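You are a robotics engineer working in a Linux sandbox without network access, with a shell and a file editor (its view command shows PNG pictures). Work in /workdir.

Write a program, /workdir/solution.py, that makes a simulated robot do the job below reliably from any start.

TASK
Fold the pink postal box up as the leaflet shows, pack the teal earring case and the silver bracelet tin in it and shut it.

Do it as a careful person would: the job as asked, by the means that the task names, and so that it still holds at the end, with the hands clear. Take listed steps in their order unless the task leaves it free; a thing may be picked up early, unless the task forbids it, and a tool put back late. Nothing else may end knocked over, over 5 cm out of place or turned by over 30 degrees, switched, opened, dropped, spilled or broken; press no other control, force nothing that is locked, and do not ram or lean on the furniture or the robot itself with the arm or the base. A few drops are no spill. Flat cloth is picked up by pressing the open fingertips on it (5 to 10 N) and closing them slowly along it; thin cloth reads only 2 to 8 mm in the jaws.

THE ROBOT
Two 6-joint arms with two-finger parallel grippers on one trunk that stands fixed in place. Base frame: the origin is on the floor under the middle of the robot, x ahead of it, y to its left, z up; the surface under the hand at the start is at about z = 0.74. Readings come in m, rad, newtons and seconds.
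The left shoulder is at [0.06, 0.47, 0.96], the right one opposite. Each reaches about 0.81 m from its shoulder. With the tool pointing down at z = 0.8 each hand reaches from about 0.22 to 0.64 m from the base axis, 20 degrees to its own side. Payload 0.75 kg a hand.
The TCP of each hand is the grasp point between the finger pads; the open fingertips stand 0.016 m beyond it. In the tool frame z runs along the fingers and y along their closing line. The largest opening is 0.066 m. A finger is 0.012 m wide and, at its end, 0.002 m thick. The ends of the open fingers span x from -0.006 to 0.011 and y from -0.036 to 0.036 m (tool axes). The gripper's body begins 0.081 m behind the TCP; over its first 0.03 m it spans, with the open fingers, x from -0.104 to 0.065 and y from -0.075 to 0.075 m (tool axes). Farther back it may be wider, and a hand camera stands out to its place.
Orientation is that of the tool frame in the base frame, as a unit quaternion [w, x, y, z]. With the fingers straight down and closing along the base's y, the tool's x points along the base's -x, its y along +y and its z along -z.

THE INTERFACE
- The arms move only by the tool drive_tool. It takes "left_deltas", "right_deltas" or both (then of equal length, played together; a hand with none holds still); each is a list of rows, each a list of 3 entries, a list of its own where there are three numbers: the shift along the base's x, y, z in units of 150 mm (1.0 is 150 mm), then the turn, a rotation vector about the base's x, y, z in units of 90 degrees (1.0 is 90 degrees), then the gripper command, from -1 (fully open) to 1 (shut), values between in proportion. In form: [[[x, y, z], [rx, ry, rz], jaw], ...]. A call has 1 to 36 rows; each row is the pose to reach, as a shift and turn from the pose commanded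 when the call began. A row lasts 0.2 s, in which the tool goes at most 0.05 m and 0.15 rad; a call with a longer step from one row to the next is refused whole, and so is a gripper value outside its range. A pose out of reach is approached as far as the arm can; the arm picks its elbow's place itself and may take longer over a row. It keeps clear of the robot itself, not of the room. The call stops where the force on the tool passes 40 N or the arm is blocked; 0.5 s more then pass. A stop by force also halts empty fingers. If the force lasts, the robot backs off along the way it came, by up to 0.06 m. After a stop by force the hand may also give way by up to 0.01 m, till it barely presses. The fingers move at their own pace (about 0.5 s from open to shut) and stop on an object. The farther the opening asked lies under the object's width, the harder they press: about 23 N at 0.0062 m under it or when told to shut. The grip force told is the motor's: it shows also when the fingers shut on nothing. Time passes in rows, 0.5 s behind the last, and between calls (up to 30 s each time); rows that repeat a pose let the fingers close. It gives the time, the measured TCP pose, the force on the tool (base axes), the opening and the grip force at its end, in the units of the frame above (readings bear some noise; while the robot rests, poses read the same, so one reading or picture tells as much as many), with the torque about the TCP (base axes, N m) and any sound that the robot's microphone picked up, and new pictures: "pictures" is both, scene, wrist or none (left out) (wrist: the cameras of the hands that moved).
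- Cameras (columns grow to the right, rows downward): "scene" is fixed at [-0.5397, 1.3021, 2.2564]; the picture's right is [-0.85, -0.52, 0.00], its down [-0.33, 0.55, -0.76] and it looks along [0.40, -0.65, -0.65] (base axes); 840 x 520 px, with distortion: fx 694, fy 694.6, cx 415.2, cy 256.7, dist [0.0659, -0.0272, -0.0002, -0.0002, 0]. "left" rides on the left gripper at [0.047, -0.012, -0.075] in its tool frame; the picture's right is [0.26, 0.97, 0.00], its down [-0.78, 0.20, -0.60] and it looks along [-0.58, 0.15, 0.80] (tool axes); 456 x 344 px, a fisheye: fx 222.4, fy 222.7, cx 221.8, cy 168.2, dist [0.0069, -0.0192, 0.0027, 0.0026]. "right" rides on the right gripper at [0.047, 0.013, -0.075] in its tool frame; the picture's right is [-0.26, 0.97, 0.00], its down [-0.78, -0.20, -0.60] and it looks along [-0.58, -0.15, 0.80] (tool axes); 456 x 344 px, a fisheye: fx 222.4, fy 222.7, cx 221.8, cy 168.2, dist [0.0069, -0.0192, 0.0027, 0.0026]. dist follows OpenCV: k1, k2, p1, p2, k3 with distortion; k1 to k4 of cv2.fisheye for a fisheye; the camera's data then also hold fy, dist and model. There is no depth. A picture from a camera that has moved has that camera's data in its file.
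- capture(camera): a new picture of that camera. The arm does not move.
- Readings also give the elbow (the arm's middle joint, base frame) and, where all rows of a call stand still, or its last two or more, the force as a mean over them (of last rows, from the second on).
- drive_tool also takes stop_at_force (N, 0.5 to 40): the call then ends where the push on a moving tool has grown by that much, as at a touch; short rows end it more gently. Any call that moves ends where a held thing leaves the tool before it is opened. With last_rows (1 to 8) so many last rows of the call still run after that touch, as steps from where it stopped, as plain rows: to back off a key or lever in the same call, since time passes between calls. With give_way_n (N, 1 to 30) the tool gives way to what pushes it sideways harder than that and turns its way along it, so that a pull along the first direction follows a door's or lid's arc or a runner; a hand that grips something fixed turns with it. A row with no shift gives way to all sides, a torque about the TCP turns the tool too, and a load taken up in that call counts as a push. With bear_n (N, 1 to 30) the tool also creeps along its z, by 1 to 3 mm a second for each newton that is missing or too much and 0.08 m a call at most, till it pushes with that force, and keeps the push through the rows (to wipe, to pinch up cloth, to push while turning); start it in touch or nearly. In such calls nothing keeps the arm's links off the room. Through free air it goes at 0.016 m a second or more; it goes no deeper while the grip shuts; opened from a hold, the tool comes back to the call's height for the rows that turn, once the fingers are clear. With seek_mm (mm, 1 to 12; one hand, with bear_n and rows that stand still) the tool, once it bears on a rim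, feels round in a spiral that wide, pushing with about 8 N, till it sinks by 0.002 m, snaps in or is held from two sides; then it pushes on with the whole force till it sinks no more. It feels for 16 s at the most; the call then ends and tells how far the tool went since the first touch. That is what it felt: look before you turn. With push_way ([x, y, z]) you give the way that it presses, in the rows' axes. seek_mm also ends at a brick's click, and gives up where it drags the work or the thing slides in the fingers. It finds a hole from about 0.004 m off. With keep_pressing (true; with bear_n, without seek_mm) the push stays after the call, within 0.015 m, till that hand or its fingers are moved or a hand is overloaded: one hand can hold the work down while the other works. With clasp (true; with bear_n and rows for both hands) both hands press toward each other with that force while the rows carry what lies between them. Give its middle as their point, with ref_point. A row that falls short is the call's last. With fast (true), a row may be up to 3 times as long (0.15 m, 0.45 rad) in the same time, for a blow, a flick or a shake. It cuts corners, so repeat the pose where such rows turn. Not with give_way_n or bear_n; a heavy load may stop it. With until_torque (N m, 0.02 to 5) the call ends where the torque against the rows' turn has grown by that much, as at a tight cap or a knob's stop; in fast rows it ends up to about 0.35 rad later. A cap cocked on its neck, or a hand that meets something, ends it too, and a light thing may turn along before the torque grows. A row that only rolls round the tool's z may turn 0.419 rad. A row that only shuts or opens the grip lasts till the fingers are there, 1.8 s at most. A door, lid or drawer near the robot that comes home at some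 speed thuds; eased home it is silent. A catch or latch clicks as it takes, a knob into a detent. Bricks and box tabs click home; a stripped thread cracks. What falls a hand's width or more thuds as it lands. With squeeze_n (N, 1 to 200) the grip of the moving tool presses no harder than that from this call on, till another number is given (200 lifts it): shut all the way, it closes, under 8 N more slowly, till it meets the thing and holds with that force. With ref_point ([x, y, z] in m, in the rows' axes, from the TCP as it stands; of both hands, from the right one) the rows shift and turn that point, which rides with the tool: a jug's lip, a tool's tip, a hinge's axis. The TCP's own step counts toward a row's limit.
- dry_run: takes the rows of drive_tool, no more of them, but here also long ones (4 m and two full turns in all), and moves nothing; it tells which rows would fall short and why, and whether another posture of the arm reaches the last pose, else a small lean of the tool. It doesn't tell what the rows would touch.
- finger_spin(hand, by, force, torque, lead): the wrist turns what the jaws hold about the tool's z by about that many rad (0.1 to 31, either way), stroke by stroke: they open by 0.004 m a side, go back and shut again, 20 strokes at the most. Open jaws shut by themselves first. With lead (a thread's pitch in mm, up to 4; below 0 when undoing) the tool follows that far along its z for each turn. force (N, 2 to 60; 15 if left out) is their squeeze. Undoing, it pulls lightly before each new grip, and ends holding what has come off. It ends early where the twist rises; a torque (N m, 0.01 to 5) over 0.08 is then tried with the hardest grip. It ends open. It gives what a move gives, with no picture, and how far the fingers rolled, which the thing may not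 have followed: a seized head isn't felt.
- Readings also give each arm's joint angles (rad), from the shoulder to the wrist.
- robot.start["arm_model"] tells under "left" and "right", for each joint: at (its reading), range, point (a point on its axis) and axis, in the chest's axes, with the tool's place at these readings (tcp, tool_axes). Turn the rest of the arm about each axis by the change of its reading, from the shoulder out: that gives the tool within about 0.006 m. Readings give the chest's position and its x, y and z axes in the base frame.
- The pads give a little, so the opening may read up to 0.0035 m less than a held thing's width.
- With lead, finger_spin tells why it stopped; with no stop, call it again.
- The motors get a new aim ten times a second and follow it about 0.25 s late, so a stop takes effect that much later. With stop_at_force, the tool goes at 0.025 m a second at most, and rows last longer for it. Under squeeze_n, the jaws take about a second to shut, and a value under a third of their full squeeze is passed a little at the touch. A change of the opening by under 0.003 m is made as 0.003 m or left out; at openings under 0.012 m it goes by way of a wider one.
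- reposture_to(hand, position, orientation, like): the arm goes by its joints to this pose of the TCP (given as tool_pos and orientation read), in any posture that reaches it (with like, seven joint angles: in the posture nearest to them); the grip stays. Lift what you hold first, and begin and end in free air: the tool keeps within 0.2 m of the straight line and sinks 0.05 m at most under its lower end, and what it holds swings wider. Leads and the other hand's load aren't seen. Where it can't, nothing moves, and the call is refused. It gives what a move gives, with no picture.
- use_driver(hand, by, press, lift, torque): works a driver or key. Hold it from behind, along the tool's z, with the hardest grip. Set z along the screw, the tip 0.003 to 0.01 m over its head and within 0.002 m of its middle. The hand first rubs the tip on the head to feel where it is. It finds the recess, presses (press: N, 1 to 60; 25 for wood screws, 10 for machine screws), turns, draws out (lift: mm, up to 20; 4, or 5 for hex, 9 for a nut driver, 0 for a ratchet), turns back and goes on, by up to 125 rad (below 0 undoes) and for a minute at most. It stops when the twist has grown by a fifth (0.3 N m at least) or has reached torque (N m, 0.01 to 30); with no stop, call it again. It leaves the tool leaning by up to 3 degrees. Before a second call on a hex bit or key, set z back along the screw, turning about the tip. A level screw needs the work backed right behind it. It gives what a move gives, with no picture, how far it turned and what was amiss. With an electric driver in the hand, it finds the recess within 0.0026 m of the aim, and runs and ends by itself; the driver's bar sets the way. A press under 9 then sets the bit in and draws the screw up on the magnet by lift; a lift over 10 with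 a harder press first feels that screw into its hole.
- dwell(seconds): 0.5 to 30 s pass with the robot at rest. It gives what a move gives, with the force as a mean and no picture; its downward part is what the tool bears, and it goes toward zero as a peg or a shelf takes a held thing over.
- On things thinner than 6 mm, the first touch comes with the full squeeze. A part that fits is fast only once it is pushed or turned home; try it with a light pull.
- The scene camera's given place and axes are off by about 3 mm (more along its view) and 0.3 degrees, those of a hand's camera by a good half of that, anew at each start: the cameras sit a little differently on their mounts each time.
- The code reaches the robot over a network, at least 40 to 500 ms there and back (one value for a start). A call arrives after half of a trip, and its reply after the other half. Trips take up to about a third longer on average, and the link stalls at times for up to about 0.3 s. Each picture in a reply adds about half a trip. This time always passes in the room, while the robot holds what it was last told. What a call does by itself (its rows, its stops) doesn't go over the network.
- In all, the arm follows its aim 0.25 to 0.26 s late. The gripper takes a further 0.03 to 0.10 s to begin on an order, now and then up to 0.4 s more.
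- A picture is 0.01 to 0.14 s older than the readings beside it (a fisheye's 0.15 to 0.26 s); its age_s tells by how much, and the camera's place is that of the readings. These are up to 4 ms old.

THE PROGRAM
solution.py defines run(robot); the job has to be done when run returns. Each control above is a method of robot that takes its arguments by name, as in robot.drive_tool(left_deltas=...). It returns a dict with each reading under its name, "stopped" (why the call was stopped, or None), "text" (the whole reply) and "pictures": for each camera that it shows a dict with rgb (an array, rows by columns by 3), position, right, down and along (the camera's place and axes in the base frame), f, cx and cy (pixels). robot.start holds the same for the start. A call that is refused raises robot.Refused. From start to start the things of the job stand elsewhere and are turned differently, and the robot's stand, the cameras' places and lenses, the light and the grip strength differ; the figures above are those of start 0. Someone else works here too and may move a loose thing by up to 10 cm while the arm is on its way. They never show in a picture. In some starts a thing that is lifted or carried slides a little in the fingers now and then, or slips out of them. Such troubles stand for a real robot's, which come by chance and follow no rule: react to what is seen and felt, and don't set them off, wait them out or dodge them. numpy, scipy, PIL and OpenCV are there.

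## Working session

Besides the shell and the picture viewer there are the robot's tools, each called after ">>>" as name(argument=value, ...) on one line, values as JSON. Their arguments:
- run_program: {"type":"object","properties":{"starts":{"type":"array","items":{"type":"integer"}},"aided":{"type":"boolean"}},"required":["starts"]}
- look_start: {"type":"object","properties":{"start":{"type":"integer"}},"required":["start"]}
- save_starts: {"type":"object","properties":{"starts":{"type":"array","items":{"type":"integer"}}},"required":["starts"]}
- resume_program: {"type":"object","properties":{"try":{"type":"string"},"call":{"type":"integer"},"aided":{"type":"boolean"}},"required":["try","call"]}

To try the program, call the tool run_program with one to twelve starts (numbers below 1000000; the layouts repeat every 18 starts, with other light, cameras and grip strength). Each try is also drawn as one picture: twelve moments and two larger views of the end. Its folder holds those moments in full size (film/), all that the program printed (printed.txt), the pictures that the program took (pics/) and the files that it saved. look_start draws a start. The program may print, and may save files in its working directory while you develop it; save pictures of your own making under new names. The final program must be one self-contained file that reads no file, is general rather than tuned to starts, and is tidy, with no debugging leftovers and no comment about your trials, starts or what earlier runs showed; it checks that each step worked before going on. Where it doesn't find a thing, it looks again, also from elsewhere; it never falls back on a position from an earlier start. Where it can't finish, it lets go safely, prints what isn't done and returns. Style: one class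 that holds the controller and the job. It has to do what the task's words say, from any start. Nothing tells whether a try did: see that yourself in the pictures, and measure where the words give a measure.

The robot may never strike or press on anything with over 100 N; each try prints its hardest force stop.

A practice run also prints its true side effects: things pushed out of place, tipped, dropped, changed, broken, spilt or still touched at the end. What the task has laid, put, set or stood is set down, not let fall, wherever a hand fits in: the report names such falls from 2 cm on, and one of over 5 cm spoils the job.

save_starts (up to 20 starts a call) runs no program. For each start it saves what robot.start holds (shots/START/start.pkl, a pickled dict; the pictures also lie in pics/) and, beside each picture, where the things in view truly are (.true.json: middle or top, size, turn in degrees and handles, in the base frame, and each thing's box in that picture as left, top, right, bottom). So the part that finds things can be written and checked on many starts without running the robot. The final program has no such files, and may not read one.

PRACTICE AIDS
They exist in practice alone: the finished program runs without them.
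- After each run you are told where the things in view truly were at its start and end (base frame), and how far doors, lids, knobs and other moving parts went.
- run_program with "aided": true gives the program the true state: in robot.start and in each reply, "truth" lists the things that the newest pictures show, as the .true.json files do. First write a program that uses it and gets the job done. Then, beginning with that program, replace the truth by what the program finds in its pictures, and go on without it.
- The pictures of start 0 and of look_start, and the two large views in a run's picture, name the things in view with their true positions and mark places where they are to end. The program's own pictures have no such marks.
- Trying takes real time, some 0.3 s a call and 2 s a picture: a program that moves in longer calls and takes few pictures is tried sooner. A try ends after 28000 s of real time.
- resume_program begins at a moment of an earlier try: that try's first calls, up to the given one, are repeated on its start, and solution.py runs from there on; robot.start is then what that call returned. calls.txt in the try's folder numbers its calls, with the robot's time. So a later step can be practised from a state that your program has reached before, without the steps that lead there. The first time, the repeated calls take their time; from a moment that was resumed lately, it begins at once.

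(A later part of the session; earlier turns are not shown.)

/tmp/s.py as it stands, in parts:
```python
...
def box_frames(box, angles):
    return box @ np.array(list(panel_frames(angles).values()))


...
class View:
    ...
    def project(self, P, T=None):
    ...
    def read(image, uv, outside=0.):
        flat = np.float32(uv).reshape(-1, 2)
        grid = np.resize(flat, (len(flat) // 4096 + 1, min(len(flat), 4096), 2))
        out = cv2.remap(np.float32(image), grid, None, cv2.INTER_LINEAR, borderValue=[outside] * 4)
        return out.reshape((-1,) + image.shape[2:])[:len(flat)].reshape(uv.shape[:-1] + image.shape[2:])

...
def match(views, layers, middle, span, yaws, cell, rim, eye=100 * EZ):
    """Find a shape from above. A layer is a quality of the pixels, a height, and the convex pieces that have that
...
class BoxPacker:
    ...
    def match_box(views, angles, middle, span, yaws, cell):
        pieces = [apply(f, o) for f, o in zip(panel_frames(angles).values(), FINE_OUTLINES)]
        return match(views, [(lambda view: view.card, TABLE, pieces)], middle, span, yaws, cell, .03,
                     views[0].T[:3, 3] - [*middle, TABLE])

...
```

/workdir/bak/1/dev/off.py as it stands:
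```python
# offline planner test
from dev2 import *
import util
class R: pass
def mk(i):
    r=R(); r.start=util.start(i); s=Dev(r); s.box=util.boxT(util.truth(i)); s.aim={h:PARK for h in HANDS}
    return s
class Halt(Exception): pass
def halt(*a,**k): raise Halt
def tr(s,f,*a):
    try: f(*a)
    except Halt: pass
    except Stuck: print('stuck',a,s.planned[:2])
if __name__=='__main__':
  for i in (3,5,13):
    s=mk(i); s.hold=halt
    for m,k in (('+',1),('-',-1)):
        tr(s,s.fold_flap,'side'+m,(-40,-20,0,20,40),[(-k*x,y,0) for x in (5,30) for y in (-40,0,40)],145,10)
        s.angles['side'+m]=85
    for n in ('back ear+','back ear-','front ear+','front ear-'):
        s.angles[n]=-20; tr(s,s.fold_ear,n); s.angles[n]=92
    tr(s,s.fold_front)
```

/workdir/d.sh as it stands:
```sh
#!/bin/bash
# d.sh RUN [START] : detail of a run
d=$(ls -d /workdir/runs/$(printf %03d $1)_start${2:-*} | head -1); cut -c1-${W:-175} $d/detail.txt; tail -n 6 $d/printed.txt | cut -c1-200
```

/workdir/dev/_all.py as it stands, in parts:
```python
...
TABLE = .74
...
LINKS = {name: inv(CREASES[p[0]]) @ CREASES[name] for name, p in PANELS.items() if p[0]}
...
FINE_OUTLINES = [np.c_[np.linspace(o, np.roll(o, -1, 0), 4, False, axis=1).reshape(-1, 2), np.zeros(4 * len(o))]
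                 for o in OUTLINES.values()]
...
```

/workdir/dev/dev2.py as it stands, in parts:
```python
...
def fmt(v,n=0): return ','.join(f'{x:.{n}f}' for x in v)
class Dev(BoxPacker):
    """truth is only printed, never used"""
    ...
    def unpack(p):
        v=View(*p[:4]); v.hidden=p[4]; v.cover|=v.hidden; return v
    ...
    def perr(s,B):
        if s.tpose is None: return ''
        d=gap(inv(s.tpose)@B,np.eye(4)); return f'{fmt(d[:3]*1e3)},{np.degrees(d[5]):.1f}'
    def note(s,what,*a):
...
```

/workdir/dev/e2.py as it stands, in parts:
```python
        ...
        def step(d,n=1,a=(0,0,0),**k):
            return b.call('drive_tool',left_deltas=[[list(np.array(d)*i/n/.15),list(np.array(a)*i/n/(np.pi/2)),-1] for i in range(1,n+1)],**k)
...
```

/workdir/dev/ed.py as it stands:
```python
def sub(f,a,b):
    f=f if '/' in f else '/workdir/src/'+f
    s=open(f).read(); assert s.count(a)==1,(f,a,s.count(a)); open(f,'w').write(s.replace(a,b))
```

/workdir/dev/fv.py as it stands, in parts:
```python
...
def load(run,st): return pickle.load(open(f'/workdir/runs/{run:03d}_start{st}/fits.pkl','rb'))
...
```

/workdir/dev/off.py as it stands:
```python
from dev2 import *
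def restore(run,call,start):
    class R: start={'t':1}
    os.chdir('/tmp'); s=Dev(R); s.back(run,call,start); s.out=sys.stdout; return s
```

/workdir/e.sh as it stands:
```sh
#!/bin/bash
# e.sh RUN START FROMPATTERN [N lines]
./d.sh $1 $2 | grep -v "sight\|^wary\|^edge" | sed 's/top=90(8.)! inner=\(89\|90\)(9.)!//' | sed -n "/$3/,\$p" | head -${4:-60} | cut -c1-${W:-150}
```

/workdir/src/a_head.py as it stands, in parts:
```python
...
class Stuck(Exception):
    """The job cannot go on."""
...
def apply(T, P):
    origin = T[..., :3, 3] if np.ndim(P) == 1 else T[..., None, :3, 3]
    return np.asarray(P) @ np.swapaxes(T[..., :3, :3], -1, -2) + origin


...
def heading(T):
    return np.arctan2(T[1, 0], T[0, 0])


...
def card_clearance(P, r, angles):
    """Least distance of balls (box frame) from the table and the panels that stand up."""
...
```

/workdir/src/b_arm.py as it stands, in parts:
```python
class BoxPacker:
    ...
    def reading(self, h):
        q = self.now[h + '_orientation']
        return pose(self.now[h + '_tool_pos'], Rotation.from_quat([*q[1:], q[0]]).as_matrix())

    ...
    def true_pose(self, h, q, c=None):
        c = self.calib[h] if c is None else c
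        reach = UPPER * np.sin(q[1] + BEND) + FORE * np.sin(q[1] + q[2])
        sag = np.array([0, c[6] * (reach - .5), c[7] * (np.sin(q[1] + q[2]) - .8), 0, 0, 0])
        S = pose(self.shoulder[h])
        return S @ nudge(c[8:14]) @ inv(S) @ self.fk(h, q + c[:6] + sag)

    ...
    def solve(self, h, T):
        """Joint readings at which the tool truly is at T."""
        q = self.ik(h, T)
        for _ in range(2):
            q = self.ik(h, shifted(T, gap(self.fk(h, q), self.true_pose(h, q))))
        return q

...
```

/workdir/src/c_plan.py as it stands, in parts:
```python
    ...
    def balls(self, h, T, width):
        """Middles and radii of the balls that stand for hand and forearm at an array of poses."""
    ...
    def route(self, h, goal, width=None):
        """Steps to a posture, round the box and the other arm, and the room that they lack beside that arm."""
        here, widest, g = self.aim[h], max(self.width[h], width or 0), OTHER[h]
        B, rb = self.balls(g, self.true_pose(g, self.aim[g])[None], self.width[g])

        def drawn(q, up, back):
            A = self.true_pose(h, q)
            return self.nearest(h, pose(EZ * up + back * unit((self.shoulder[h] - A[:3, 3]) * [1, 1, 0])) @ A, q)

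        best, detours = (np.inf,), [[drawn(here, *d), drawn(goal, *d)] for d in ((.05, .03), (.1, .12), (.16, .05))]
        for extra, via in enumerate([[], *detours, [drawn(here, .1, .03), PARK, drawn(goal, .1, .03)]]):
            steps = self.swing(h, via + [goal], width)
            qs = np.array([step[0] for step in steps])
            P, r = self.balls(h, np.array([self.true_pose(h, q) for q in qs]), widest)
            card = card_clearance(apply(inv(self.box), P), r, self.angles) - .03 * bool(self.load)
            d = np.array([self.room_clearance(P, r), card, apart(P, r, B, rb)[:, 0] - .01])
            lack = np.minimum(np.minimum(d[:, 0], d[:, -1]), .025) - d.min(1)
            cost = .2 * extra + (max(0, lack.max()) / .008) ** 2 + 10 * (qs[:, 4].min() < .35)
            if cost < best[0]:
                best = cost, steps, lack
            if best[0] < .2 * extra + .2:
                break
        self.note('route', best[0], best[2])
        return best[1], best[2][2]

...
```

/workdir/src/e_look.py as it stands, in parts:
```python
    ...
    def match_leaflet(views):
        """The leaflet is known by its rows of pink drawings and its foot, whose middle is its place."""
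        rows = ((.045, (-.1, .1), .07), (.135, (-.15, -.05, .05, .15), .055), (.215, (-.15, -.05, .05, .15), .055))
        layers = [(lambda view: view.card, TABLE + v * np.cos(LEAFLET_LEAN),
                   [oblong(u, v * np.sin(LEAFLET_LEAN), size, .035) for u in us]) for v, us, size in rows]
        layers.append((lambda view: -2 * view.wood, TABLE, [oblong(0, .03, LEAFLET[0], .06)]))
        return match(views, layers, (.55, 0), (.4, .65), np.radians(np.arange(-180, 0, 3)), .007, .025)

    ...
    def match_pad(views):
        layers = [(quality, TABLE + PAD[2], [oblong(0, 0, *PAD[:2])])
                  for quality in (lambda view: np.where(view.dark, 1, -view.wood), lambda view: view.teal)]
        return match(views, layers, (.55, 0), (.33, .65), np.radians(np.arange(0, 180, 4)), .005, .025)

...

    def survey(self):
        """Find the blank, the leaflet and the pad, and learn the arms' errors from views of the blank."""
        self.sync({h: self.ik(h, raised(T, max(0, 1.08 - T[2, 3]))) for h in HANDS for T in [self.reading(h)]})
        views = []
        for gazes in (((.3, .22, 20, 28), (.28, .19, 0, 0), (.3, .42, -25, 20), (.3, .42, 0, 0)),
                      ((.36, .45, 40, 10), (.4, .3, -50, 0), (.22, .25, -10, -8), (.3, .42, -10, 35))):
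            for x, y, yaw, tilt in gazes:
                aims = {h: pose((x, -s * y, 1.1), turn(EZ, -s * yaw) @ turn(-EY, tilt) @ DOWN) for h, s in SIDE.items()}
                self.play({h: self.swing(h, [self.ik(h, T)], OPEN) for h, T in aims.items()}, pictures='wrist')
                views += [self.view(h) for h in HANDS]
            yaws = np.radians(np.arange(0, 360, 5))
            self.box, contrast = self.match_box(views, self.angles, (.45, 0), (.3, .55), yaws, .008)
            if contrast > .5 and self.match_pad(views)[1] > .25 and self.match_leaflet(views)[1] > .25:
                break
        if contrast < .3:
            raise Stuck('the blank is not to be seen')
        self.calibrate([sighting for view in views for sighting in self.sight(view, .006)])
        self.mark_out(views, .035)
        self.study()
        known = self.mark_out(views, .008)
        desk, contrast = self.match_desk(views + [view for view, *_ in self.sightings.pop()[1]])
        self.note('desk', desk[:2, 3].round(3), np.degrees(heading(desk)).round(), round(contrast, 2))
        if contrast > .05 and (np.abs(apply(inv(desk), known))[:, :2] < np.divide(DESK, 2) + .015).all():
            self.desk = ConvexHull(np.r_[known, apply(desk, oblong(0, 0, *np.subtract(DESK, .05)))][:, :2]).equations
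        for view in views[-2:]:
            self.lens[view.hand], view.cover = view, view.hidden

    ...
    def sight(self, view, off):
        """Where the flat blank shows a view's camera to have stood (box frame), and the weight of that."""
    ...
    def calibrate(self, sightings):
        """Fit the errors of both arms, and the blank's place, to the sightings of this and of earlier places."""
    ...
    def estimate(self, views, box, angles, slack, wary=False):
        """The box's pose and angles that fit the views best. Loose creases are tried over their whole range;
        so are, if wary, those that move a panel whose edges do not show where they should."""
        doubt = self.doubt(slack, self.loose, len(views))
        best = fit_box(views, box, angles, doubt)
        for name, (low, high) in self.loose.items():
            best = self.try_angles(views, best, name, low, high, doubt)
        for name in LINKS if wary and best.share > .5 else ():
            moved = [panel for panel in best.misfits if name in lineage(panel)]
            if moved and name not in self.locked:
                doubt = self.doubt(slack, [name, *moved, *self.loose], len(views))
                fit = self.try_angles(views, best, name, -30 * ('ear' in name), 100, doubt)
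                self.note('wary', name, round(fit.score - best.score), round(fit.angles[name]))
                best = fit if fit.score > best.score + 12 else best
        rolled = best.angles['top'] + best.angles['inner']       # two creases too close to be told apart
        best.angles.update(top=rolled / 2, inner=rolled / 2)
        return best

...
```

```bash
cd /workdir/dev; cat > /tmp/m1.py <<'E'
import sys; sys.path.insert(0,'/workdir/dev')
from dev2 import *
F=pickle.load(open('/workdir/runs/106_start78/fits.pkl','rb'))
views=[Dev.unpack(f['views'][0]) for f in F[:8]]
tp=F[0]['tpose']; print(tp[:2,3],np.degrees(heading(tp)))
ang={n:0. for n in LINKS}
for y in range(0,360,10):
    T,c=BoxPacker.match_box(views,ang,(.45,0),(.3,.55),np.radians([y-2.5,y+2.5]),.008)
    print(y,T[:2,3].round(3),round(c,2),end=' | ')
cell=.002
xs=np.arange(.05,.95,cell); ys=np.arange(-.6,.6,cell)
grid=np.stack(np.meshgrid(xs,ys,[TABLE],indexing='ij'),-1)[:,:,0]
seen=sum(v.read(np.dstack([v.card,np.ones_like(v.red)])*(1-v.hidden[...,None]),v.project(grid)) for v in views)
m=seen[...,0]/(seen[...,1]+.2)
rgb=sum(v.read(v.pic['rgb']*(1.-v.hidden[...,None]),v.project(grid)) for v in views)/(seen[...,1:]+.01)
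im=np.uint8(np.clip(m*127+128,0,255)); im=np.dstack([im]*3).copy()
T,c=BoxPacker.match_box(views,ang,(.45,0),(.3,.55),np.radians(np.arange(0,360,5)),.008)
for B,col in ((tp,(0,255,0)),(T,(255,0,0))):
    for f,o in zip(box_frames(B,ang),FINE_OUTLINES):
        P=apply(f,o); cv2.polylines(im,[np.int32(np.c_[(P[:,1]-ys[0])/cell,(P[:,0]-xs[0])/cell])],True,col)
cv2.imwrite('/workdir/pics/viz.png',np.hstack([im,np.uint8(np.clip(rgb,0,255))])[::-1,::-1,::-1])
E
python3 /tmp/m1.py
```

```text
[0.3   0.159] -136.49873718753219
0 [0.322 0.088] 0.75 | 10 [0.346 0.088] 0.89 | 20 [0.354 0.088] 0.92 | 30 [0.37  0.088] 0.85 | 40 [0.386 0.088] 0.86 | 50 [0.402 0.112] 0.76 | 60 [0.394 0.04 ] 0.68 | 70 [0.402 0.04 ] 0.62 | 80 [0.386 0.08 ] 0.58 | 90 [0.378 0.096] 0.55 | 100 [0.418 0.104] 0.54 | 110 [0.298 0.192] 0.53 | 120 [0.298 0.192] 0.53 | 130 [0.266 0.184] 0.54 | 140 [0.298 0.192] 0.6 | 150 [0.298 0.192] 0.61 | 160 [0.322 0.216] 0.63 | 170 [0.33  0.216] 0.65 | 180 [0.33  0.184] 0.78 | 190 [0.33  0.168] 0.92 | 200 [0.314 0.176] 0.9 | 210 [0.33 0.16] 0.85 | 220 [0.322 0.168] 0.93 | 230 [0.322 0.176] 0.85 | 240 [0.33  0.168] 0.75 | 250 [0.314 0.176] 0.67 | 260 [0.306 0.184] 0.61 | 270 [0.346 0.096] 0.58 | 280 [0.338 0.096] 0.56 | 290 [0.738 0.448] 0.55 | 300 [0.738 0.456] 0.53 | 310 [0.402 0.04 ] 0.57 | 320 [0.402 0.048] 0.58 | 330 [0.394 0.032] 0.56 | 340 [0.282 0.128] 0.58 | 350 [0.322 0.12 ] 0.65 | 
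```

View /workdir/pics/viz.png

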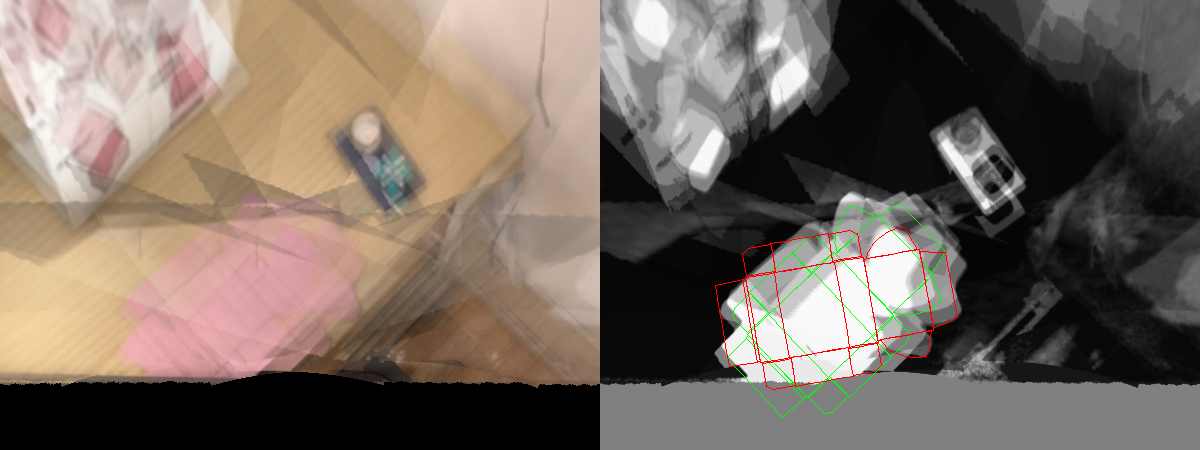

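```bash
cd /workdir; for d in runs/10[126]_start*; do echo "${d#runs/}: $(awk '/^calib/{exit} /sight/{printf "%s ",$3}' $d/detail.txt)"; done; grep -n "def note\|self.note('other" -r src
```

```text
101_start40: 0.91 1.00 0.92 0.80 0.82 0.82 0.93 0.85 
101_start42: 0.92 0.95 0.89 0.88 0.92 0.90 0.86 0.90 
101_start44: 0.97 0.90 0.93 0.89 0.95 0.87 0.97 0.98 
101_start46: 0.84 0.93 0.72 0.96 0.78 0.88 0.78 0.87 
101_start48: 0.98 0.42 0.96 0.68 0.89 0.73 0.74 0.64 
101_start50: 0.94 0.97 0.94 0.89 0.93 0.86 0.96 0.89 
101_start52: 0.98 0.98 0.96 0.77 0.96 0.88 0.99 0.94 
101_start53: 0.91 0.00 0.88 0.90 0.92 0.86 0.92 0.89 
102_start54: 0.99 0.00 0.99 0.91 0.95 0.98 0.97 0.99 
102_start55: 0.94 0.77 0.96 0.85 0.98 0.78 0.96 0.94 
102_start56: 0.95 0.83 0.92 0.91 0.97 0.82 0.97 0.98 
102_start57: 0.98 0.95 0.97 0.95 0.96 0.96 0.95 0.93 
102_start59: 0.98 0.98 0.92 0.89 0.95 0.93 0.83 0.84 
102_start61: 0.95 0.92 0.96 0.83 0.90 0.99 0.94 0.98 
102_start63: 0.97 0.97 0.99 0.93 0.96 0.94 0.93 0.98 
102_start65: 0.98 0.90 0.93 0.89 0.95 0.77 0.93 0.88 
102_start67: 0.99 0.97 0.99 0.92 0.98 0.92 0.96 1.00 
102_start69: 0.98 0.94 0.93 0.93 0.89 0.84 0.83 0.89 
106_start58: 0.92 0.75 0.90 0.85 0.84 0.91 0.90 0.89 
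106_start70: 0.99 0.96 0.96 0.87 0.96 0.92 1.00 0.85 
106_start71: 0.92 0.00 0.87 0.87 0.87 0.82 0.89 0.96 
106_start72: 1.00 0.00 0.97 0.93 0.96 0.98 1.00 0.99 
106_start74: 0.98 0.74 0.97 0.91 0.93 0.88 0.94 0.44 
106_start78: 0.27 0.38 0.09 0.13 0.12 0.17 0.20 0.32 
106_start82: 0.91 0.88 0.76 0.97 0.83 0.79 0.81 0.93 
106_start83: 0.99 0.90 0.95 0.84 0.85 0.86 0.83 0.90 
106_start84: 0.99 0.39 0.94 0.85 0.84 0.93 0.68 0.57 
106_start85: 0.98 0.97 0.96 0.92 0.95 0.85 0.93 0.92 
106_start86: 0.96 0.97 0.93 0.96 0.93 0.84 0.91 0.90 
106_start87: 0.98 0.94 0.94 0.92 0.93 0.85 0.93 0.92 
src/e_look.py:209:            self.note('other', round(other.share, 2), round(other.score - fit.score), gap(other.box, self.box)[:2].round(3))
```

```bash
cd /workdir; cat > /tmp/x.py <<'E'
from ed import sub
sub('e_look.py','''            yaws = np.radians(np.arange(0, 360, 5))
            self.box, contrast = self.match_box(views, self.angles, (.45, 0), (.3, .55), yaws, .008)
            if contrast > .5 and self.match_pad(views)[1] > .25 and self.match_leaflet(views)[1] > .25:
                break
        if contrast < .3:
            raise Stuck('the blank is not to be seen')
        self.calibrate([sighting for view in views for sighting in self.sight(view, .006)])
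''','''            sightings = self.find_blank(views)
            if sightings and self.match_pad(views)[1] > .25 and self.match_leaflet(views)[1] > .25:
                break
        if not sightings:
            raise Stuck('the blank is not to be seen')
        self.calibrate(sightings)
''')
sub('e_look.py','''    def survey(self):''','''    def find_blank(self, views):
        """Sightings of the flat blank. Its colour leaves the yaw in doubt, so its edges decide among the guesses."""
        guesses = [self.match_box(views, self.angles, (.45, 0), (.3, .55), np.radians([yaw - 5, yaw, yaw + 5]), .008)
                   for yaw in range(0, 360, 15)]
        for box, _ in sorted(guesses, key=lambda guess: -guess[1])[:12]:
            self.box = box
            sightings = [sighting for view in views for sighting in self.sight(view, .006)]
            if len(sightings) > 2:
                return sightings
        return []

    def survey(self):''')
sub('e_look.py',"round(other.score - fit.score), gap","np.round(other.score - fit.score), gap")
sub('e_look.py',"self.note('wary', name, round(fit.score - best.score)","self.note('wary', name, np.round(fit.score - best.score)")
E
PYTHONPATH=dev python3 /tmp/x.py; cat > /tmp/m2.py <<'E'
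import sys; sys.path.insert(0,'/workdir/dev')
from off import *
import time
for run,st in (('106',78),('106',84),('101',48)):
    F=pickle.load(open(f'/workdir/runs/{run}_start{st}/fits.pkl','rb'))
    views=[Dev.unpack(f['views'][0]) for f in F[:8]]
    s=restore(106,[k for k in pickle.load(open('/workdir/runs/106_start84/states.pkl','rb'))][0],84); s.angles={n:0. for n in LINKS}; s.out=open('/dev/null','w'); s.tpose=F[0]['tpose']
    t=time.time(); S=s.find_blank(views); print(st,len(S),s.perr(s.box),time.time()-t)
E
python3 /tmp/m2.py; ./e.sh 106 70 "packing the brace" 40
```

```text
78 8 -22,8,0,-3.5 3.6067850589752197
84 6 32,12,0,-3.5 1.2720677852630615
48 5 32,12,0,-3.5 1.2790064811706543
== packing the bracelet tin #431 t=1325 real=761
  locate #432  tin 0.77 at 0.657,-0.096 err 0,2,-15
slide #432 left 0.0 by 0.08,-0.09,0
  look #434 l sh 0.87 n 68 err -2,-0,-0,-0.4 
  inspect #443  sh 0.82 n 654 err -0,3,0,-0.1 
plan right 0.8 at 0.39,0.07,237
pack #443 right -40 -30 0 1.4045400661595133
  locate #445  tin 0.73 at 0.659,-0.096 err 2,2,-15
  look #453 r sh 0.00 n 0 err 34,164,0,0.2 
    self.look(h)
    ~~~~~~~~~^^^
  File "/tmp/_all_16123.py", line 1446, in look
    self.note('other', round(other.share, 2), round(other.score - fit.score), gap(other.box, self.box)[:2].round(3))
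                                              ~~~~~^^^^^^^^^^^^^^^^^^^^^^^^^
OverflowError: cannot convert float infinity to integer
```

```bash
cd /workdir; python3 dev/tg.py 106 70 440-453; python3 dev/fo.py 106 70 r 443-453; sed -n 440,456p runs/106_start70/calls.txt | cut -c1-160; ls runs/106_start70/pics | tail -5; cat dev/tg.py dev/fo.py
```

```text
440 s-=90 front=90 eF-=90 top=82 back=29 eB-=89 inner=98 s+=90 eF+=90 eB+=86 w-=98 w+=97 flap=57 box 391,68,-123
453 s-=90 front=90 eF-=90 top=82 back=68 eB-=88 inner=98 s+=90 eF+=90 eB+=88 lid=8 w-=98 w+=97 flap=63 box 275,184,-123
444 dri tip 83,72,169 z -0.4,-0.7,-0.6 w 66 F 5,-2,-2 Fo -1,3,3 
445 dri tip 9,304,91 z -0.6,0.1,-0.8 w 66 F 9,-6,1 Fo -1,1,2 
446 dri tip -15,314,53 z -0.6,0.1,-0.8 w 66 F 16,-10,3 Fo -1,1,2 
447 dri tip -13,312,38 z -0.6,0.1,-0.8 w 66 F 12,-6,1 Fo 0,1,2 
448 dri tip -15,314,43 z -0.6,0.1,-0.8 w 66 F 5,-1,-1 Fo 0,1,1 
449 dri tip -19,314,22 z -0.6,0.2,-0.7 w 66 F 5,-4,3 Fo -1,0,1 
450 dri tip -16,312,16 z -0.6,0.2,-0.8 w 66 F -6,3,-0 Fo -0,0,1 
451 dri tip -14,311,16 z -0.6,0.1,-0.8 w 54 F 5,-4,2 Fo -1,1,1 
452 dri tip -11,310,47 z -0.6,0.1,-0.8 w 54 F 6,-4,-1 Fo 0,-0,0 
453 dri tip -52,3,124 z -0.5,0.0,-0.9 w 54 F -3,-0,2 Fo 0,0,1 
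440 1366.8 s drive_tool
441 1371.1 s drive_tool
442 1371.4 s capture
443 1371.9 s capture
444 1376.6 s drive_tool
445 1382.5 s drive_tool
446 1384.6 s drive_tool
447 1386.0 s drive_tool
448 1387.4 s drive_tool
449 1389.5 s drive_tool
450 1390.9 s drive_tool
451 1392.9 s drive_tool
452 1394.7 s drive_tool
453 1398.0 s drive_tool
502_right.png
504_right.json
504_right.png
512_right.json
512_right.png
# tg.py run start a-b names.. : true angles per call
import sys; sys.path.insert(0,'/workdir/dev')
from dev2 import *
run,start=int(sys.argv[1]),sys.argv[2]
log,_=pickle.load(open(f'/workdir/runs/{run:03d}_start{start}/log.pkl','rb'))
a,b=map(int,sys.argv[3].split('-')); last=None
for name,_,r,e in log[1:]:
    if a<=e['n']<=b:
        cur=' '.join(f'{AB.get(k,k)}={v:.0f}' for k,v in e['tang'].items() if abs(v)>1.5)+(' box '+fmt(e['tpose'][:2,3]*1e3)+f",{np.degrees(heading(e['tpose'])):.0f}" if e['tpose'] is not None else '')
        if cur!=last: print(e['n'],cur)
        last=cur
import sys; sys.path.insert(0,'/workdir/dev')
from dev2 import *
run,start,h=int(sys.argv[1]),sys.argv[2],sys.argv[3]; h={'l':'left','r':'right'}[h]
log,_=pickle.load(open(f'/workdir/runs/{run:03d}_start{start}/log.pkl','rb'))
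for rng in sys.argv[4:]:
    a,b=map(int,rng.split('-'))
    for name,_,r,e in log[1:]:
        if a<=e['n']<=b and name!='capture' and 'left_tool_pos' in r:
            B=e['box']; T=inv(B)@e['tool'][h]; C=inv(B)@e['cmd'][h]
            print(e['n'],name[:3],'tip',fmt(apply(T,EZ*TIP)*1e3),'z',fmt(T[:3,2],1),'w',round(r[h+'_grip_width']*1e3),'F',fmt(B[:3,:3].T@r[h+'_contact_force']),'Fo',fmt(B[:3,:3].T@r[OTHER[h]+'_contact_force']),'STOP'*bool(r['stopped']))
```

```bash
cd /workdir/dev; cat > /tmp/m3.py <<'E'
import sys; sys.path.insert(0,'/workdir/dev')
from off import *
s=restore(106,431,70)
log,_=pickle.load(open('/workdir/runs/106_start70/log.pkl','rb'))
E={e['n']:(r,e) for name,_,r,e in log[1:]}
r,e=E[452]; s.now=r; s.box=e['box']; s.angles=e['angles']; h='right'
s.aim={g:s.ik(g,s.reading(g)) for g in HANDS}; s.width={'left':OPEN,'right':0}; s.load=True
print(s.angles, s.blocks.keys())
goal=s.solve(h,E[453][1]['tool'][h])
print(s.aim[h],goal)
steps,lack=s.route(h,goal)
qs=np.array([x[0] for x in steps]); T=inv(s.box)@np.array([s.true_pose(h,q) for q in qs])
P,rr=s.balls(h,s.box@T,0.)
card=card_clearance(apply(inv(s.box),P),rr,s.angles)
for t,c in zip(T,card): print(fmt(apply(t,EZ*TIP)*1e3),round(c*1e3))
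E
python3 /tmp/m3.py
```

```text
{'front': np.float64(89.59999920242274), 'top': np.float64(89.60006116580863), 'inner': np.float64(89.60006116580863), 'back': np.float64(29.32816323796623), 'lid': 0.0, 'flap': np.float64(56.03679469443923), 'side+': np.float64(89.60010166789964), 'front ear+': np.float64(89.60003742348887), 'back ear+': np.float64(87.2365565539722), 'wing+': np.float64(96.76852522972278), 'side-': np.float64(89.60116951623681), 'front ear-': np.float64(89.60000897650296), 'back ear-': np.float64(88.82110050565451), 'wing-': np.float64(99.05051045196473)} dict_keys(['pad', 'leaflet', 'bracelet tin'])
[ 0.514  1.079  0.82   0.296  0.602 -0.466] [ 1.013  0.934  0.779 -0.019  0.896  0.024]
-19,289,52 -18
-36,231,65 -18
-51,153,84 13
-56,77,103 39
-54,23,118 67
-52,3,124 75
-52,3,124 75
-52,3,124 75
```

```bash
cd /workdir; cat > /tmp/x.py <<'E'
from ed import sub
sub('c_plan.py','''            qs = np.array([step[0] for step in steps])
''','''            qs = np.array([here] + [step[0] for step in steps[:-1]])
            qs = np.linspace(qs[:-1], qs[1:], 3, False, axis=1).reshape(-1, 6)
''')
E
PYTHONPATH=dev python3 /tmp/x.py; python3 /tmp/m3.py; ./e.sh 106 71 "packing the earr" 70
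```

```text
{'front': np.float64(89.59999920242274), 'top': np.float64(89.60006116580863), 'inner': np.float64(89.60006116580863), 'back': np.float64(29.32816323796623), 'lid': 0.0, 'flap': np.float64(56.03679469443923), 'side+': np.float64(89.60010166789964), 'front ear+': np.float64(89.60003742348887), 'back ear+': np.float64(87.2365565539722), 'wing+': np.float64(96.76852522972278), 'side-': np.float64(89.60116951623681), 'front ear-': np.float64(89.60000897650296), 'back ear-': np.float64(88.82110050565451), 'wing-': np.float64(99.05051045196473)} dict_keys(['pad', 'leaflet', 'bracelet tin'])
[ 0.514  1.079  0.82   0.296  0.602 -0.466] [ 1.013  0.934  0.779 -0.019  0.896  0.024]
-8,308,52 0
-1,305,65 -1
13,298,84 9
33,289,104 31
55,279,123 39
77,268,137 43
92,261,145 44
98,259,147 45
91,240,152 30
76,190,165 35
65,124,184 77
63,62,203 125
66,20,218 158
68,5,224 163
61,4,220 161
40,4,210 154
13,4,193 142
-14,4,170 122
-35,4,147 102
-48,3,130 82
-52,3,124 75
-52,3,124 75
-52,3,124 75
== packing the earring case #439 t=1325 real=805
  locate #441 case 0.68 at 0.581,-0.136 err 2,-3,0
  locate #441  tin 0.87 at 0.627,-0.058 err 2,-3,30
plan right 0.2 at 0.33,0.10,214
pack #441 right -20 -20 0 0.004037859129783682
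  locate #443 case 0.68 at 0.580,-0.137 err 1,-4,0
  look #450 r sh 0.73 n 71 err 0,1,-0,-0.6 
  locate #458 case 0.67 at 0.303,0.074 err 1,-3,0
  look #458 l sh 0.87 n 262 err 1,3,0,-0.5 
  inspect #462  sh 0.87 n 647 err -0,5,0,-0.5 top=90(75)! inner=90(104)! back=24(28) lid=5(0)!
== packing the bracelet tin #462 t=1396 real=832
  locate #463  tin 0.88 at 0.625,-0.059 err -0,-4,30
plan right 0.0 at 0.33,0.09,214
pack #463 right -40 -30 0 1.3579859339683011
  locate #465  tin 0.80 at 0.625,-0.060 err -0,-5,30
  look #473 r sh 0.07 n 16 err -59,5,0,24.5 
other #473 0.19 -101 [0.119 0.077]
RECOVER 473 None []
off #475 left 0 [0.4 0.5 1.  1.  1.  1.  1.  1.  1.  1.  2.  2.  2.  2.  2.  2.  2.  2. ]
  inspect #490  sh 0.43 n 233 err -1,1,0,-0.9 top=90(74)! inner=90(105)! back=25(31)! lid=6(20)! flap=51(57)! eB+=86(89)
  inspect #494  sh 0.25 n 202 err 3,2,0,-0.2 top=90(74)! inner=90(105)! back=25(34)! lid=6(21)! flap=51(57)!
  inspect #498  sh 0.75 n 453 err -1,2,0,-0.7 top=90(74)! inner=90(105)! back=29(24)! lid=11(22)! flap=82(73)!
== packing the bracelet tin #498 t=1484 real=878
  locate #499  tin 0.89 at 0.624,-0.057 err 0,-3,30
slide #499 left 0.0 by 0.08,-0.09,0
  look #501 l sh 0.91 n 89 err 1,1,-1,-1.0 
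  inspect #511  sh 0.80 n 413 err -1,2,0,-0.4 top=90(74)! inner=90(106)! lid=13(17)!
plan right 0.3 at 0.36,0.07,205
pack #511 right 40 20 0 0.4729815794998004
  locate #513  tin 1.02 at 0.623,-0.058 err -1,-4,30
  look #520 r sh 0.00 n 0 err 80,-14,0,-67.5 
other #520 0.08 402 [0.045 0.109]
RECOVER 523 None []
off #525 left 0 [0.4 0.5 1.  1.  1.  1.  1.  1.  1.  1.  2.  2.  2.  2.  2.  2.  2.  2. ]
  inspect #540  sh 0.10 n 69 err -7,34,0,-30.0 top=90(73)! inner=90(106)! lid=11(19)! flap=82(56)!
  inspect #545  sh 0.14 n 112 err -15,-3,0,-24.2 top=90(73)! inner=90(106)! lid=11(19)! flap=82(56)!
  inspect #549  sh 0.81 n 757 err 2,2,0,-0.2 top=90(73)! inner=90(106)!
== packing the bracelet tin #549 t=1621 real=943
  locate #551  tin 0.87 at 0.624,-0.059 err 0,-3,30
slide #551 left 0.9 by 0.02,-0.18,48
  look #553 l sh 0.88 n 63 err 2,-1,-0,-0.4 
  inspect #561  sh 0.61 n 385 err 3,-2,0,-0.3 front=90(51)! top=90(45)! inner=90(70)! eF+=90(87)
plan right 2.2 at 0.41,-0.02,317
pack #561 right -40 -20 0 1.0991758054259566
  locate #563  tin 0.73 at 0.624,-0.060 err -0,-4,30
  look #570 r sh 0.27 n 53 err 2,-1,-0,-0.2 
other #570 0.07 -28 [-0.042 -0.002]
  locate #578  tin 0.85 at 0.386,0.004 err 1,-1,-3
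  look #578 r sh 0.74 n 254 err 2,-2,0,-0.2 
  inspect #582  sh 0.65 n 481 err 3,-2,0,-0.1 front=90(41)! top=90(45)! inner=90(71)! eF+=90(84)!
== shutting the lid #582 t=1738 real=1005
slide #582 right 0.0 by -0.00,-0.00,24
  look #584 r sh 0.27 n 81 err 1,-1,0,-0.5 
other #584 0.03 3 [-0.074 -0.031]
  inspect #594  sh 0.67 n 483 err 1,-2,0,-0.4 front=90(14)! top=90(37)! inner=90(56)! eF+=90(87) eF-=90(82)!
slide #594 right 0.1 by -0.00,-0.00,36
  look #597 r sh 0.42 n 75 err 3,-1,-0,0.3 
other #597 0.04 -105 [ 0.05  -0.132]
  inspect #606  sh 0.60 n 439 err 3,-2,0,-0.3 front=90(14)! top=90(37)! inner=90(57)! s+=90(86)! eF+=90(72)! w+=99(96) eF-=90(82)!
  inspect #610  sh 0.63 n 496 err 5,-0,0,0.2 front=90(14)! top=90(37)! inner=90(57)! s+=90(86)! eF+=90(72)! eF-=90(82)!
slide #610 right 0.0 by -0.10,0.03,24
  look #612 r sh 0.46 n 76 err 2,1,0,-0.5 
other #612 0.26 187 [-0.023 -0.058]
  inspect #622  sh 0.51 n 354 err 6,-1,0,-0.2 front=90(13)! top=90(37)! inner=90(57)! s+=90(86)! eF+=90(73)! s-=90(85)! eF-=90(73)!
  inspect #626  sh 0.54 n 487 err 4,1,0,-0.3 front=90(13)! top=90(37)! inner=90(57)! s+=90(86)! eF+=90(73)! w+=98(96) s-=90(85)! eF-=90(73)!
  inspect #631  sh 0.49 n 446 err 2,-1,0,-0.4 front=90(13)! top=90(37)! inner=90(57)! s+=90(86)! eF+=90(73)! w+=99(96) s-=90(85)! eF-=90(73)!
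RECOVER 631 None []
off #633 right 0 [0.  0.5 1.  1.  1.  1.  1.  1.  1.  1.  2.  2.  2.  2.  2.  2.  2.  2. ]
off #634 left 0 [0.  0.5 1.  1.  1.  1.  1.  1.  1.  1.1 2.  2.  2.  2.  2.  2.  2.  2. ]
  inspect #642  sh 0.57 n 492 err 3,-0,0,-0.5 front=90(13)! top=90(37)! inner=90(57)! s+=90(86)! eF+=90(73)! s-=90(85)! eF-=90(73)!
```

```bash
cd /workdir; python3 dev/fo.py 106 71 l 551-559; grep -n ">> 55[2-9]" runs/106_start71/detail.txt; python3 dev/tg.py 106 71 549-561;  ./e.sh 106 71 "locking the" 14; ./e.sh 106 82 "shutting" 70
```

```text
551 dri tip 97,-84,175 z -0.5,0.4,-0.8 w 66 F 0,0,0 Fo -0,1,0 
552 dri tip 97,-84,175 z -0.4,0.4,-0.8 w 66 F 2,-0,-0 Fo -0,-2,-1 
553 dri tip 14,-61,90 z 0.3,-0.2,-1.0 w 40 F -1,-1,-1 Fo 1,-1,-0 
554 dri tip 15,-60,30 z 0.3,-0.2,-1.0 w 40 F 4,3,-0 Fo 1,-1,-0 
555 dri tip 15,-58,32 z 0.3,-0.2,-1.0 w 10 F 2,3,2 Fo -0,-2,0 
556 dri tip 235,-19,39 z 0.3,0.1,-0.9 w 9 F 3,2,3 Fo -0,-1,1 
557 dri tip 11,-62,101 z 0.3,-0.2,-1.0 w 40 F 13,-5,0 Fo 0,-0,0 
558 dri tip -29,120,152 z 0.2,-0.3,-0.9 w 66 F 9,0,-0 Fo -0,-1,0 
559 dri tip -29,120,152 z 0.2,-0.3,-0.9 w 66 F 5,-0,-1 Fo 0,0,-0 
549 eB-=91 s-=89 back=28 w-=95 lid=19 eF-=90 front=90 eB+=88 top=73 s+=91 w+=96 eF+=90 flap=56 inner=106 box 381,146,-86
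555 eB-=91 s-=89 back=28 w-=95 lid=19 eF-=90 front=90 eB+=88 top=73 s+=91 w+=96 eF+=90 flap=56 inner=107 box 380,145,-85
556 eB-=91 s-=89 back=28 w-=95 lid=19 eF-=90 front=90 eB+=88 top=71 s+=91 w+=96 eF+=90 flap=56 inner=109 box 400,-33,-36
557 eB-=91 s-=89 back=29 w-=95 lid=19 eF-=89 front=65 eB+=88 top=45 s+=88 w+=96 eF+=90 flap=56 inner=70 box 394,-39,-36
558 eB-=91 s-=89 back=32 w-=95 lid=20 eF-=89 front=51 eB+=88 top=45 s+=88 w+=96 eF+=90 flap=56 inner=70 box 408,-16,-42
560 eB-=91 s-=89 back=32 w-=95 lid=20 eF-=89 front=51 eB+=88 top=45 s+=88 w+=96 eF+=87 flap=56 inner=70 box 408,-16,-42
== locking the inner wall #243 t=762 real=447
slide #243 left 0.0 by 0.02,-0.06,24
  look #246 l sh 0.88 n 133 err 2,-2,-0,-0.6 
  inspect #254  sh 0.82 n 474 err 3,-3,0,-0.6 top=11(3)! inner=11(20)!
plan right 2.3 at 0.41,-0.01,330
  stroke 30,0,20,-1 hold 24,37 z 0.3,-0.6,-0.7
  look #255 l sh 0.92 n 76 err 2,-1,-0,-1.0 
  look #258 r sh 0.71 n 156 err 2,-3,-0,-0.5 
   >> 274 stopped in row 2 (right hand): the held thing left the tool; the commanded pose is now the measured one
  stroke 0 hold -57,-60 z 0.4,0.1,-0.9
  look #283 l sh 0.95 n 152 err 4,-4,1,-0.2 
   >> 294 heard: click, click
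  inspect #303  sh 0.88 n 438 err 3,-3,0,-0.3 top=90(80)! inner=90(100)!
== raising a wing #303 t=904 real=537
== shutting the lid #470 t=1404 real=772
plan right 0.8 at 0.32,0.13,218
shut #470 right [ 15.   0. -20.  -1.] [-15.   0. -30.   1.]
  look #471 l sh 0.70 n 196 err 1,-5,1,0.1 
lack #475 l1,1,1 r2,1,-2
lack #476 l-0,-0,-0 r-2,3,-2
lack #477 l-1,0,0 r0,-2,-1
lack #478 l-0,0,0 r2,-5,-1
lack #479 l0,1,0 r2,-4,7
lack #480 l0,1,0 r3,-9,1
lack #481 l-0,1,2 r7,-14,-3
lack #482 l-1,2,2 r8,-13,-3
  inspect #488  sh 0.77 n 360 err -1,-7,0,0.1  back=89(90) lid=30(28) flap=55(58) eB+=86(90)!
RECOVER 488 None []
off #490 left 0 [0.  0.5 1.  1.  1.  1.  1.1 1.  1.  1.  5.4 3.5 2.  2.  3.4 2.  2.  2.7]
off #491 right 0 [0.  0.5 1.  1.6 1.1 1.  1.  1.  1.  1.  2.  5.  3.2 2.4 2.1 2.  2.  2. ]
  inspect #499  sh 0.50 n 194 err 2,1,0,0.1  back=87(68)! lid=29(22)! flap=55(58) eB+=86(90)
  inspect #503  sh 0.49 n 447 err 1,-6,0,-0.1  back=32(46)! lid=1(18)! eB+=87(90)
  inspect #507  sh 0.44 n 405 err 1,-7,0,-0.1  back=33(46)! lid=0(18)! eB+=87(90)
RECOVER 507 None []
off #509 right 1 [1.3 0.6 4.  4.  4.  1.1 1.  1.  1.  1.  2.  3.2 2.2 2.  2.  2.  2.  2. ]
off #510 left 0 [0.4 0.5 1.  1.  1.  1.  1.  1.  1.  1.  2.  2.  2.  2.  2.  2.  2.  2. ]
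  inspect #517  sh 0.65 n 406 err 1,-6,0,0.0  back=54(46)! lid=7(18)! flap=61(58) w+=89(95)!
== shutting the lid #517 t=1522 real=845
slide #517 left 0.2 by 0.10,-0.18,0
  look #519 l sh 0.64 n 78 err 2,-9,2,0.6 
  inspect #529  sh 0.74 n 357 err -0,-7,0,0.0  back=50(44)! lid=9(18)! flap=63(58)!
plan right 0.7 at 0.38,0.01,219
shut #529 right [  0.   0. -20.   1.] [  0.   0. -30.   1.]
  look #531 l sh 0.71 n 184 err 1,-5,2,0.6 
lack #537 l0,2,2 r-0,3,-2
lack #538 l1,-1,-1 r-1,2,0
lack #539 l-1,2,1 r-0,4,3
lack #540 l-0,-1,-1 r-1,-3,2
lack #541 l-1,4,2 r-0,-1,2
lack #542 l1,1,1 r2,-8,-1
lack #543 l1,1,1 r3,-12,-6
lack #544 l1,1,1 r6,-11,-6
  inspect #550  sh 0.75 n 272 err -0,-6,0,-0.2  back=90(90) lid=38(38) flap=56(58) eB+=89(92) eB-=89(92)
lack #556 l2,0,3
lack #557 l1,-1,1
lack #558 l1,0,1
lack #559 r0,-3,1 l-1,-1,-3
lack #560 r0,-4,-3 l-0,1,0
lack #561 r3,-2,-5 l2,-1,0
lack #562 r3,-6,-7 l-1,1,1
lack #563 r6,-6,-9 l1,-0,-0
lack #564 r7,-9,-11 l1,-0,0
  inspect #569  sh 0.78 n 433 err 4,-5,0,0.1  back=61(63) lid=24(19)! flap=67(70) w+=90(94)! w-=88(85)
lack #570 r-5,0,6
  inspect #574  sh 0.47 n 98 err 3,-41,0,0.6  back=60(59) lid=25(19)! flap=68(69) w+=90(94)! w-=88(85)
  inspect #579  sh 0.72 n 497 err 5,-8,0,-0.3  back=55(59)! lid=27(19)! flap=48(69)! w+=91(94) eB-=86(89) w-=88(85)
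RECOVER 579 None []
off #581 left 5 [1.7 2.8 4.2 2.4 1.3 1.2 1.3 2.2 4.1 4.3 3.6 3.3 2.  2.  2.  2.  2.3 2.8]
off #582 right 2 [6.  6.4 5.3 5.4 6.3 7.3 7.  7.  7.  7.  8.  7.7 8.8 8.6 8.2 8.  8.  8. ]
  route #585 cost 10.6 lack -2,0,-232
  inspect #591  sh 0.86 n 559 err 4,-6,0,0.2  back=43(47)! lid=25(19)! flap=67(69)
== shutting the lid #591 t=1742 real=984
slide #591 left 0.3 by -0.00,-0.12,-36
  look #594 l sh 0.97 n 56 err 3,-7,-0,0.1 
  inspect #602  sh 0.84 n 358 err 6,-4,0,-0.0  back=42(45) lid=24(19)! flap=66(69)
plan right 0.6 at 0.43,0.10,153
shut #602 right [ 0.  0. 20. -1.] [ 0.  0. 15.  1.]
  look #603 l sh 0.81 n 133 err 6,-1,1,0.1 
lack #609 l1,3,-0 r1,1,0
lack #610 l1,2,-0 r-1,0,-1
lack #611 l-0,1,2 r1,0,0
lack #612 l1,1,1 r2,-2,2
lack #613 l-1,4,1 r2,0,-1
lack #614 l2,10,-0 r3,-4,3
```

```bash
cd /workdir; cat > /tmp/top.py <<'E'
import sys,re,glob; sys.path.insert(0,'/workdir/dev')
from dev2 import *
for d in sorted(glob.glob('/workdir/runs/10[126]_start*')):
    log,_=pickle.load(open(d+'/log.pkl','rb')); top={e['n']:e['tang'].get('top',0) for _,_,_,e in log[1:]}
    ev=[]; on=False
    for l in open(d+'/detail.txt'):
        if 'raising a wing' in l: on=True
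        m=re.match(r'(== (\w+) (?:the|a) (\w+).*?|slide |END )#?(\d+)',l)
        if on and m: ev.append((('S' if l[0]=='s' else 'END' if l[0]=='E' else m[3][:3]),int(m[4])))
    print(d.split('/')[-1][:3],d.split('start')[-1],' '.join(f"{k}:{top.get(n,0):.0f}" for k,n in ev))
E
python3 /tmp/top.py
```

```text
101 40 win:80 S:80 win:78 S:78 fla:77 S:77 bac:75 S:75 ear:74 bra:74 lid:74 END:75
101 42 win:82 S:82 win:82 S:82 fla:82 bac:82 S:82 ear:82 bra:82 bra:82 lid:82 END:82
101 44 win:81 S:81 win:81 S:81 fla:81 S:81 bac:82 ear:82 bra:82 lid:82 END:82
101 46 win:80 S:80 win:80 S:80 fla:81 S:81 S:81 bac:81 S:81 ear:82 bra:82 lid:82 S:82 END:82
101 48 win:82 S:82 win:82 S:82 fla:82 bac:82 S:82 ear:82 ear:82 bra:82 lid:82 END:82
101 50 win:80 S:80 win:81 S:81 win:81 fla:81 bac:81 ear:81 bra:81 lid:81 END:81
101 52 win:80 S:80 win:80 S:80 fla:81 S:81 bac:81 S:81 ear:81 bra:81 lid:81 S:81 END:82
101 53 win:82 S:82 win:82 S:82 fla:82 S:82 bac:82 S:82 ear:83 bra:83 lid:83 END:83
102 54 win:81 win:81 S:81 fla:81 bac:81 bac:80 ear:80 bra:80 lid:80 END:80
102 55 win:83 S:83 win:83 S:83 fla:83 bac:83 ear:83 bra:83 S:83 lid:83 END:83
102 56 
102 57 win:84 S:84 win:84 S:84 fla:84 bac:84 S:84 ear:84 bra:84 lid:84 END:84
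102 59 win:82 S:82 win:82 S:82 fla:82 bac:82 S:82 ear:82 bra:82 lid:82 END:82
102 61 win:83 S:83 win:83 S:83 fla:83 bac:83 S:83 ear:84 bra:84 lid:84 END:84
102 63 win:82 S:82 win:82 S:82 fla:82 bac:82 ear:82 bra:82 S:82 lid:82 END:82
102 65 win:80 S:80 win:79 S:79 fla:78 S:78 bac:77 S:77 ear:76 bra:76 S:76 lid:75 END:75
102 67 win:80 S:80 win:80 S:80 fla:80 S:80 S:81 bac:81 S:81 ear:81 S:81 bra:81 S:81 lid:82 S:82 END:82
102 69 win:84 S:84 win:84 S:84 fla:84 bac:84 S:84 ear:84 bra:84 lid:84 END:86
106 58 win:83 S:83 win:83 S:83 fla:83 S:83 S:83 bac:83 S:83 ear:82 bra:82 lid:82 END:90
106 70 win:81 S:81 win:81 fla:81 S:81 bac:82 S:82 ear:82 bra:82 S:82
106 71 win:80 S:80 win:78 S:78 fla:77 S:77 bac:76 S:76 ear:75 bra:75 bra:74 S:74 bra:73 S:73 lid:45 S:45 S:37 S:37 lid:37 S:37 lid:37 S:37 S:37 END:37
106 72 win:84 win:84 S:84 fla:84 bac:84 ear:84 bra:84 lid:84 END:86
106 74 win:82 S:82 win:82 S:82 fla:82 bac:82 ear:82 bra:82 lid:82 END:82
106 78 
106 82 win:80 S:80 win:80 S:80 fla:81 S:81 bac:81 S:81 ear:81 bra:81 lid:81 lid:81 S:81 lid:81 S:81 lid:81 S:81 lid:81 S:81 END:81
106 83 win:81 S:81 win:81 S:81 fla:80 S:80 bac:80 S:80 ear:80 bra:80 S:80 lid:80 END:80
106 84 win:85 S:85 win:85 S:85 fla:85 S:85 bac:85 S:85 ear:85 bra:85 lid:85 END:84
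106 85 win:79 S:79 win:77 S:77 fla:76 bac:76 S:76 ear:75 bra:75 lid:75 S:75 END:73
106 86 win:84 win:84 S:84 fla:84 bac:84 S:84 ear:84 bra:84 lid:84 S:84 END:83
106 87 win:80 S:80 win:80 S:80 fla:80 S:80 bac:81 S:81 ear:81 bra:81 lid:81 S:81 END:82
```

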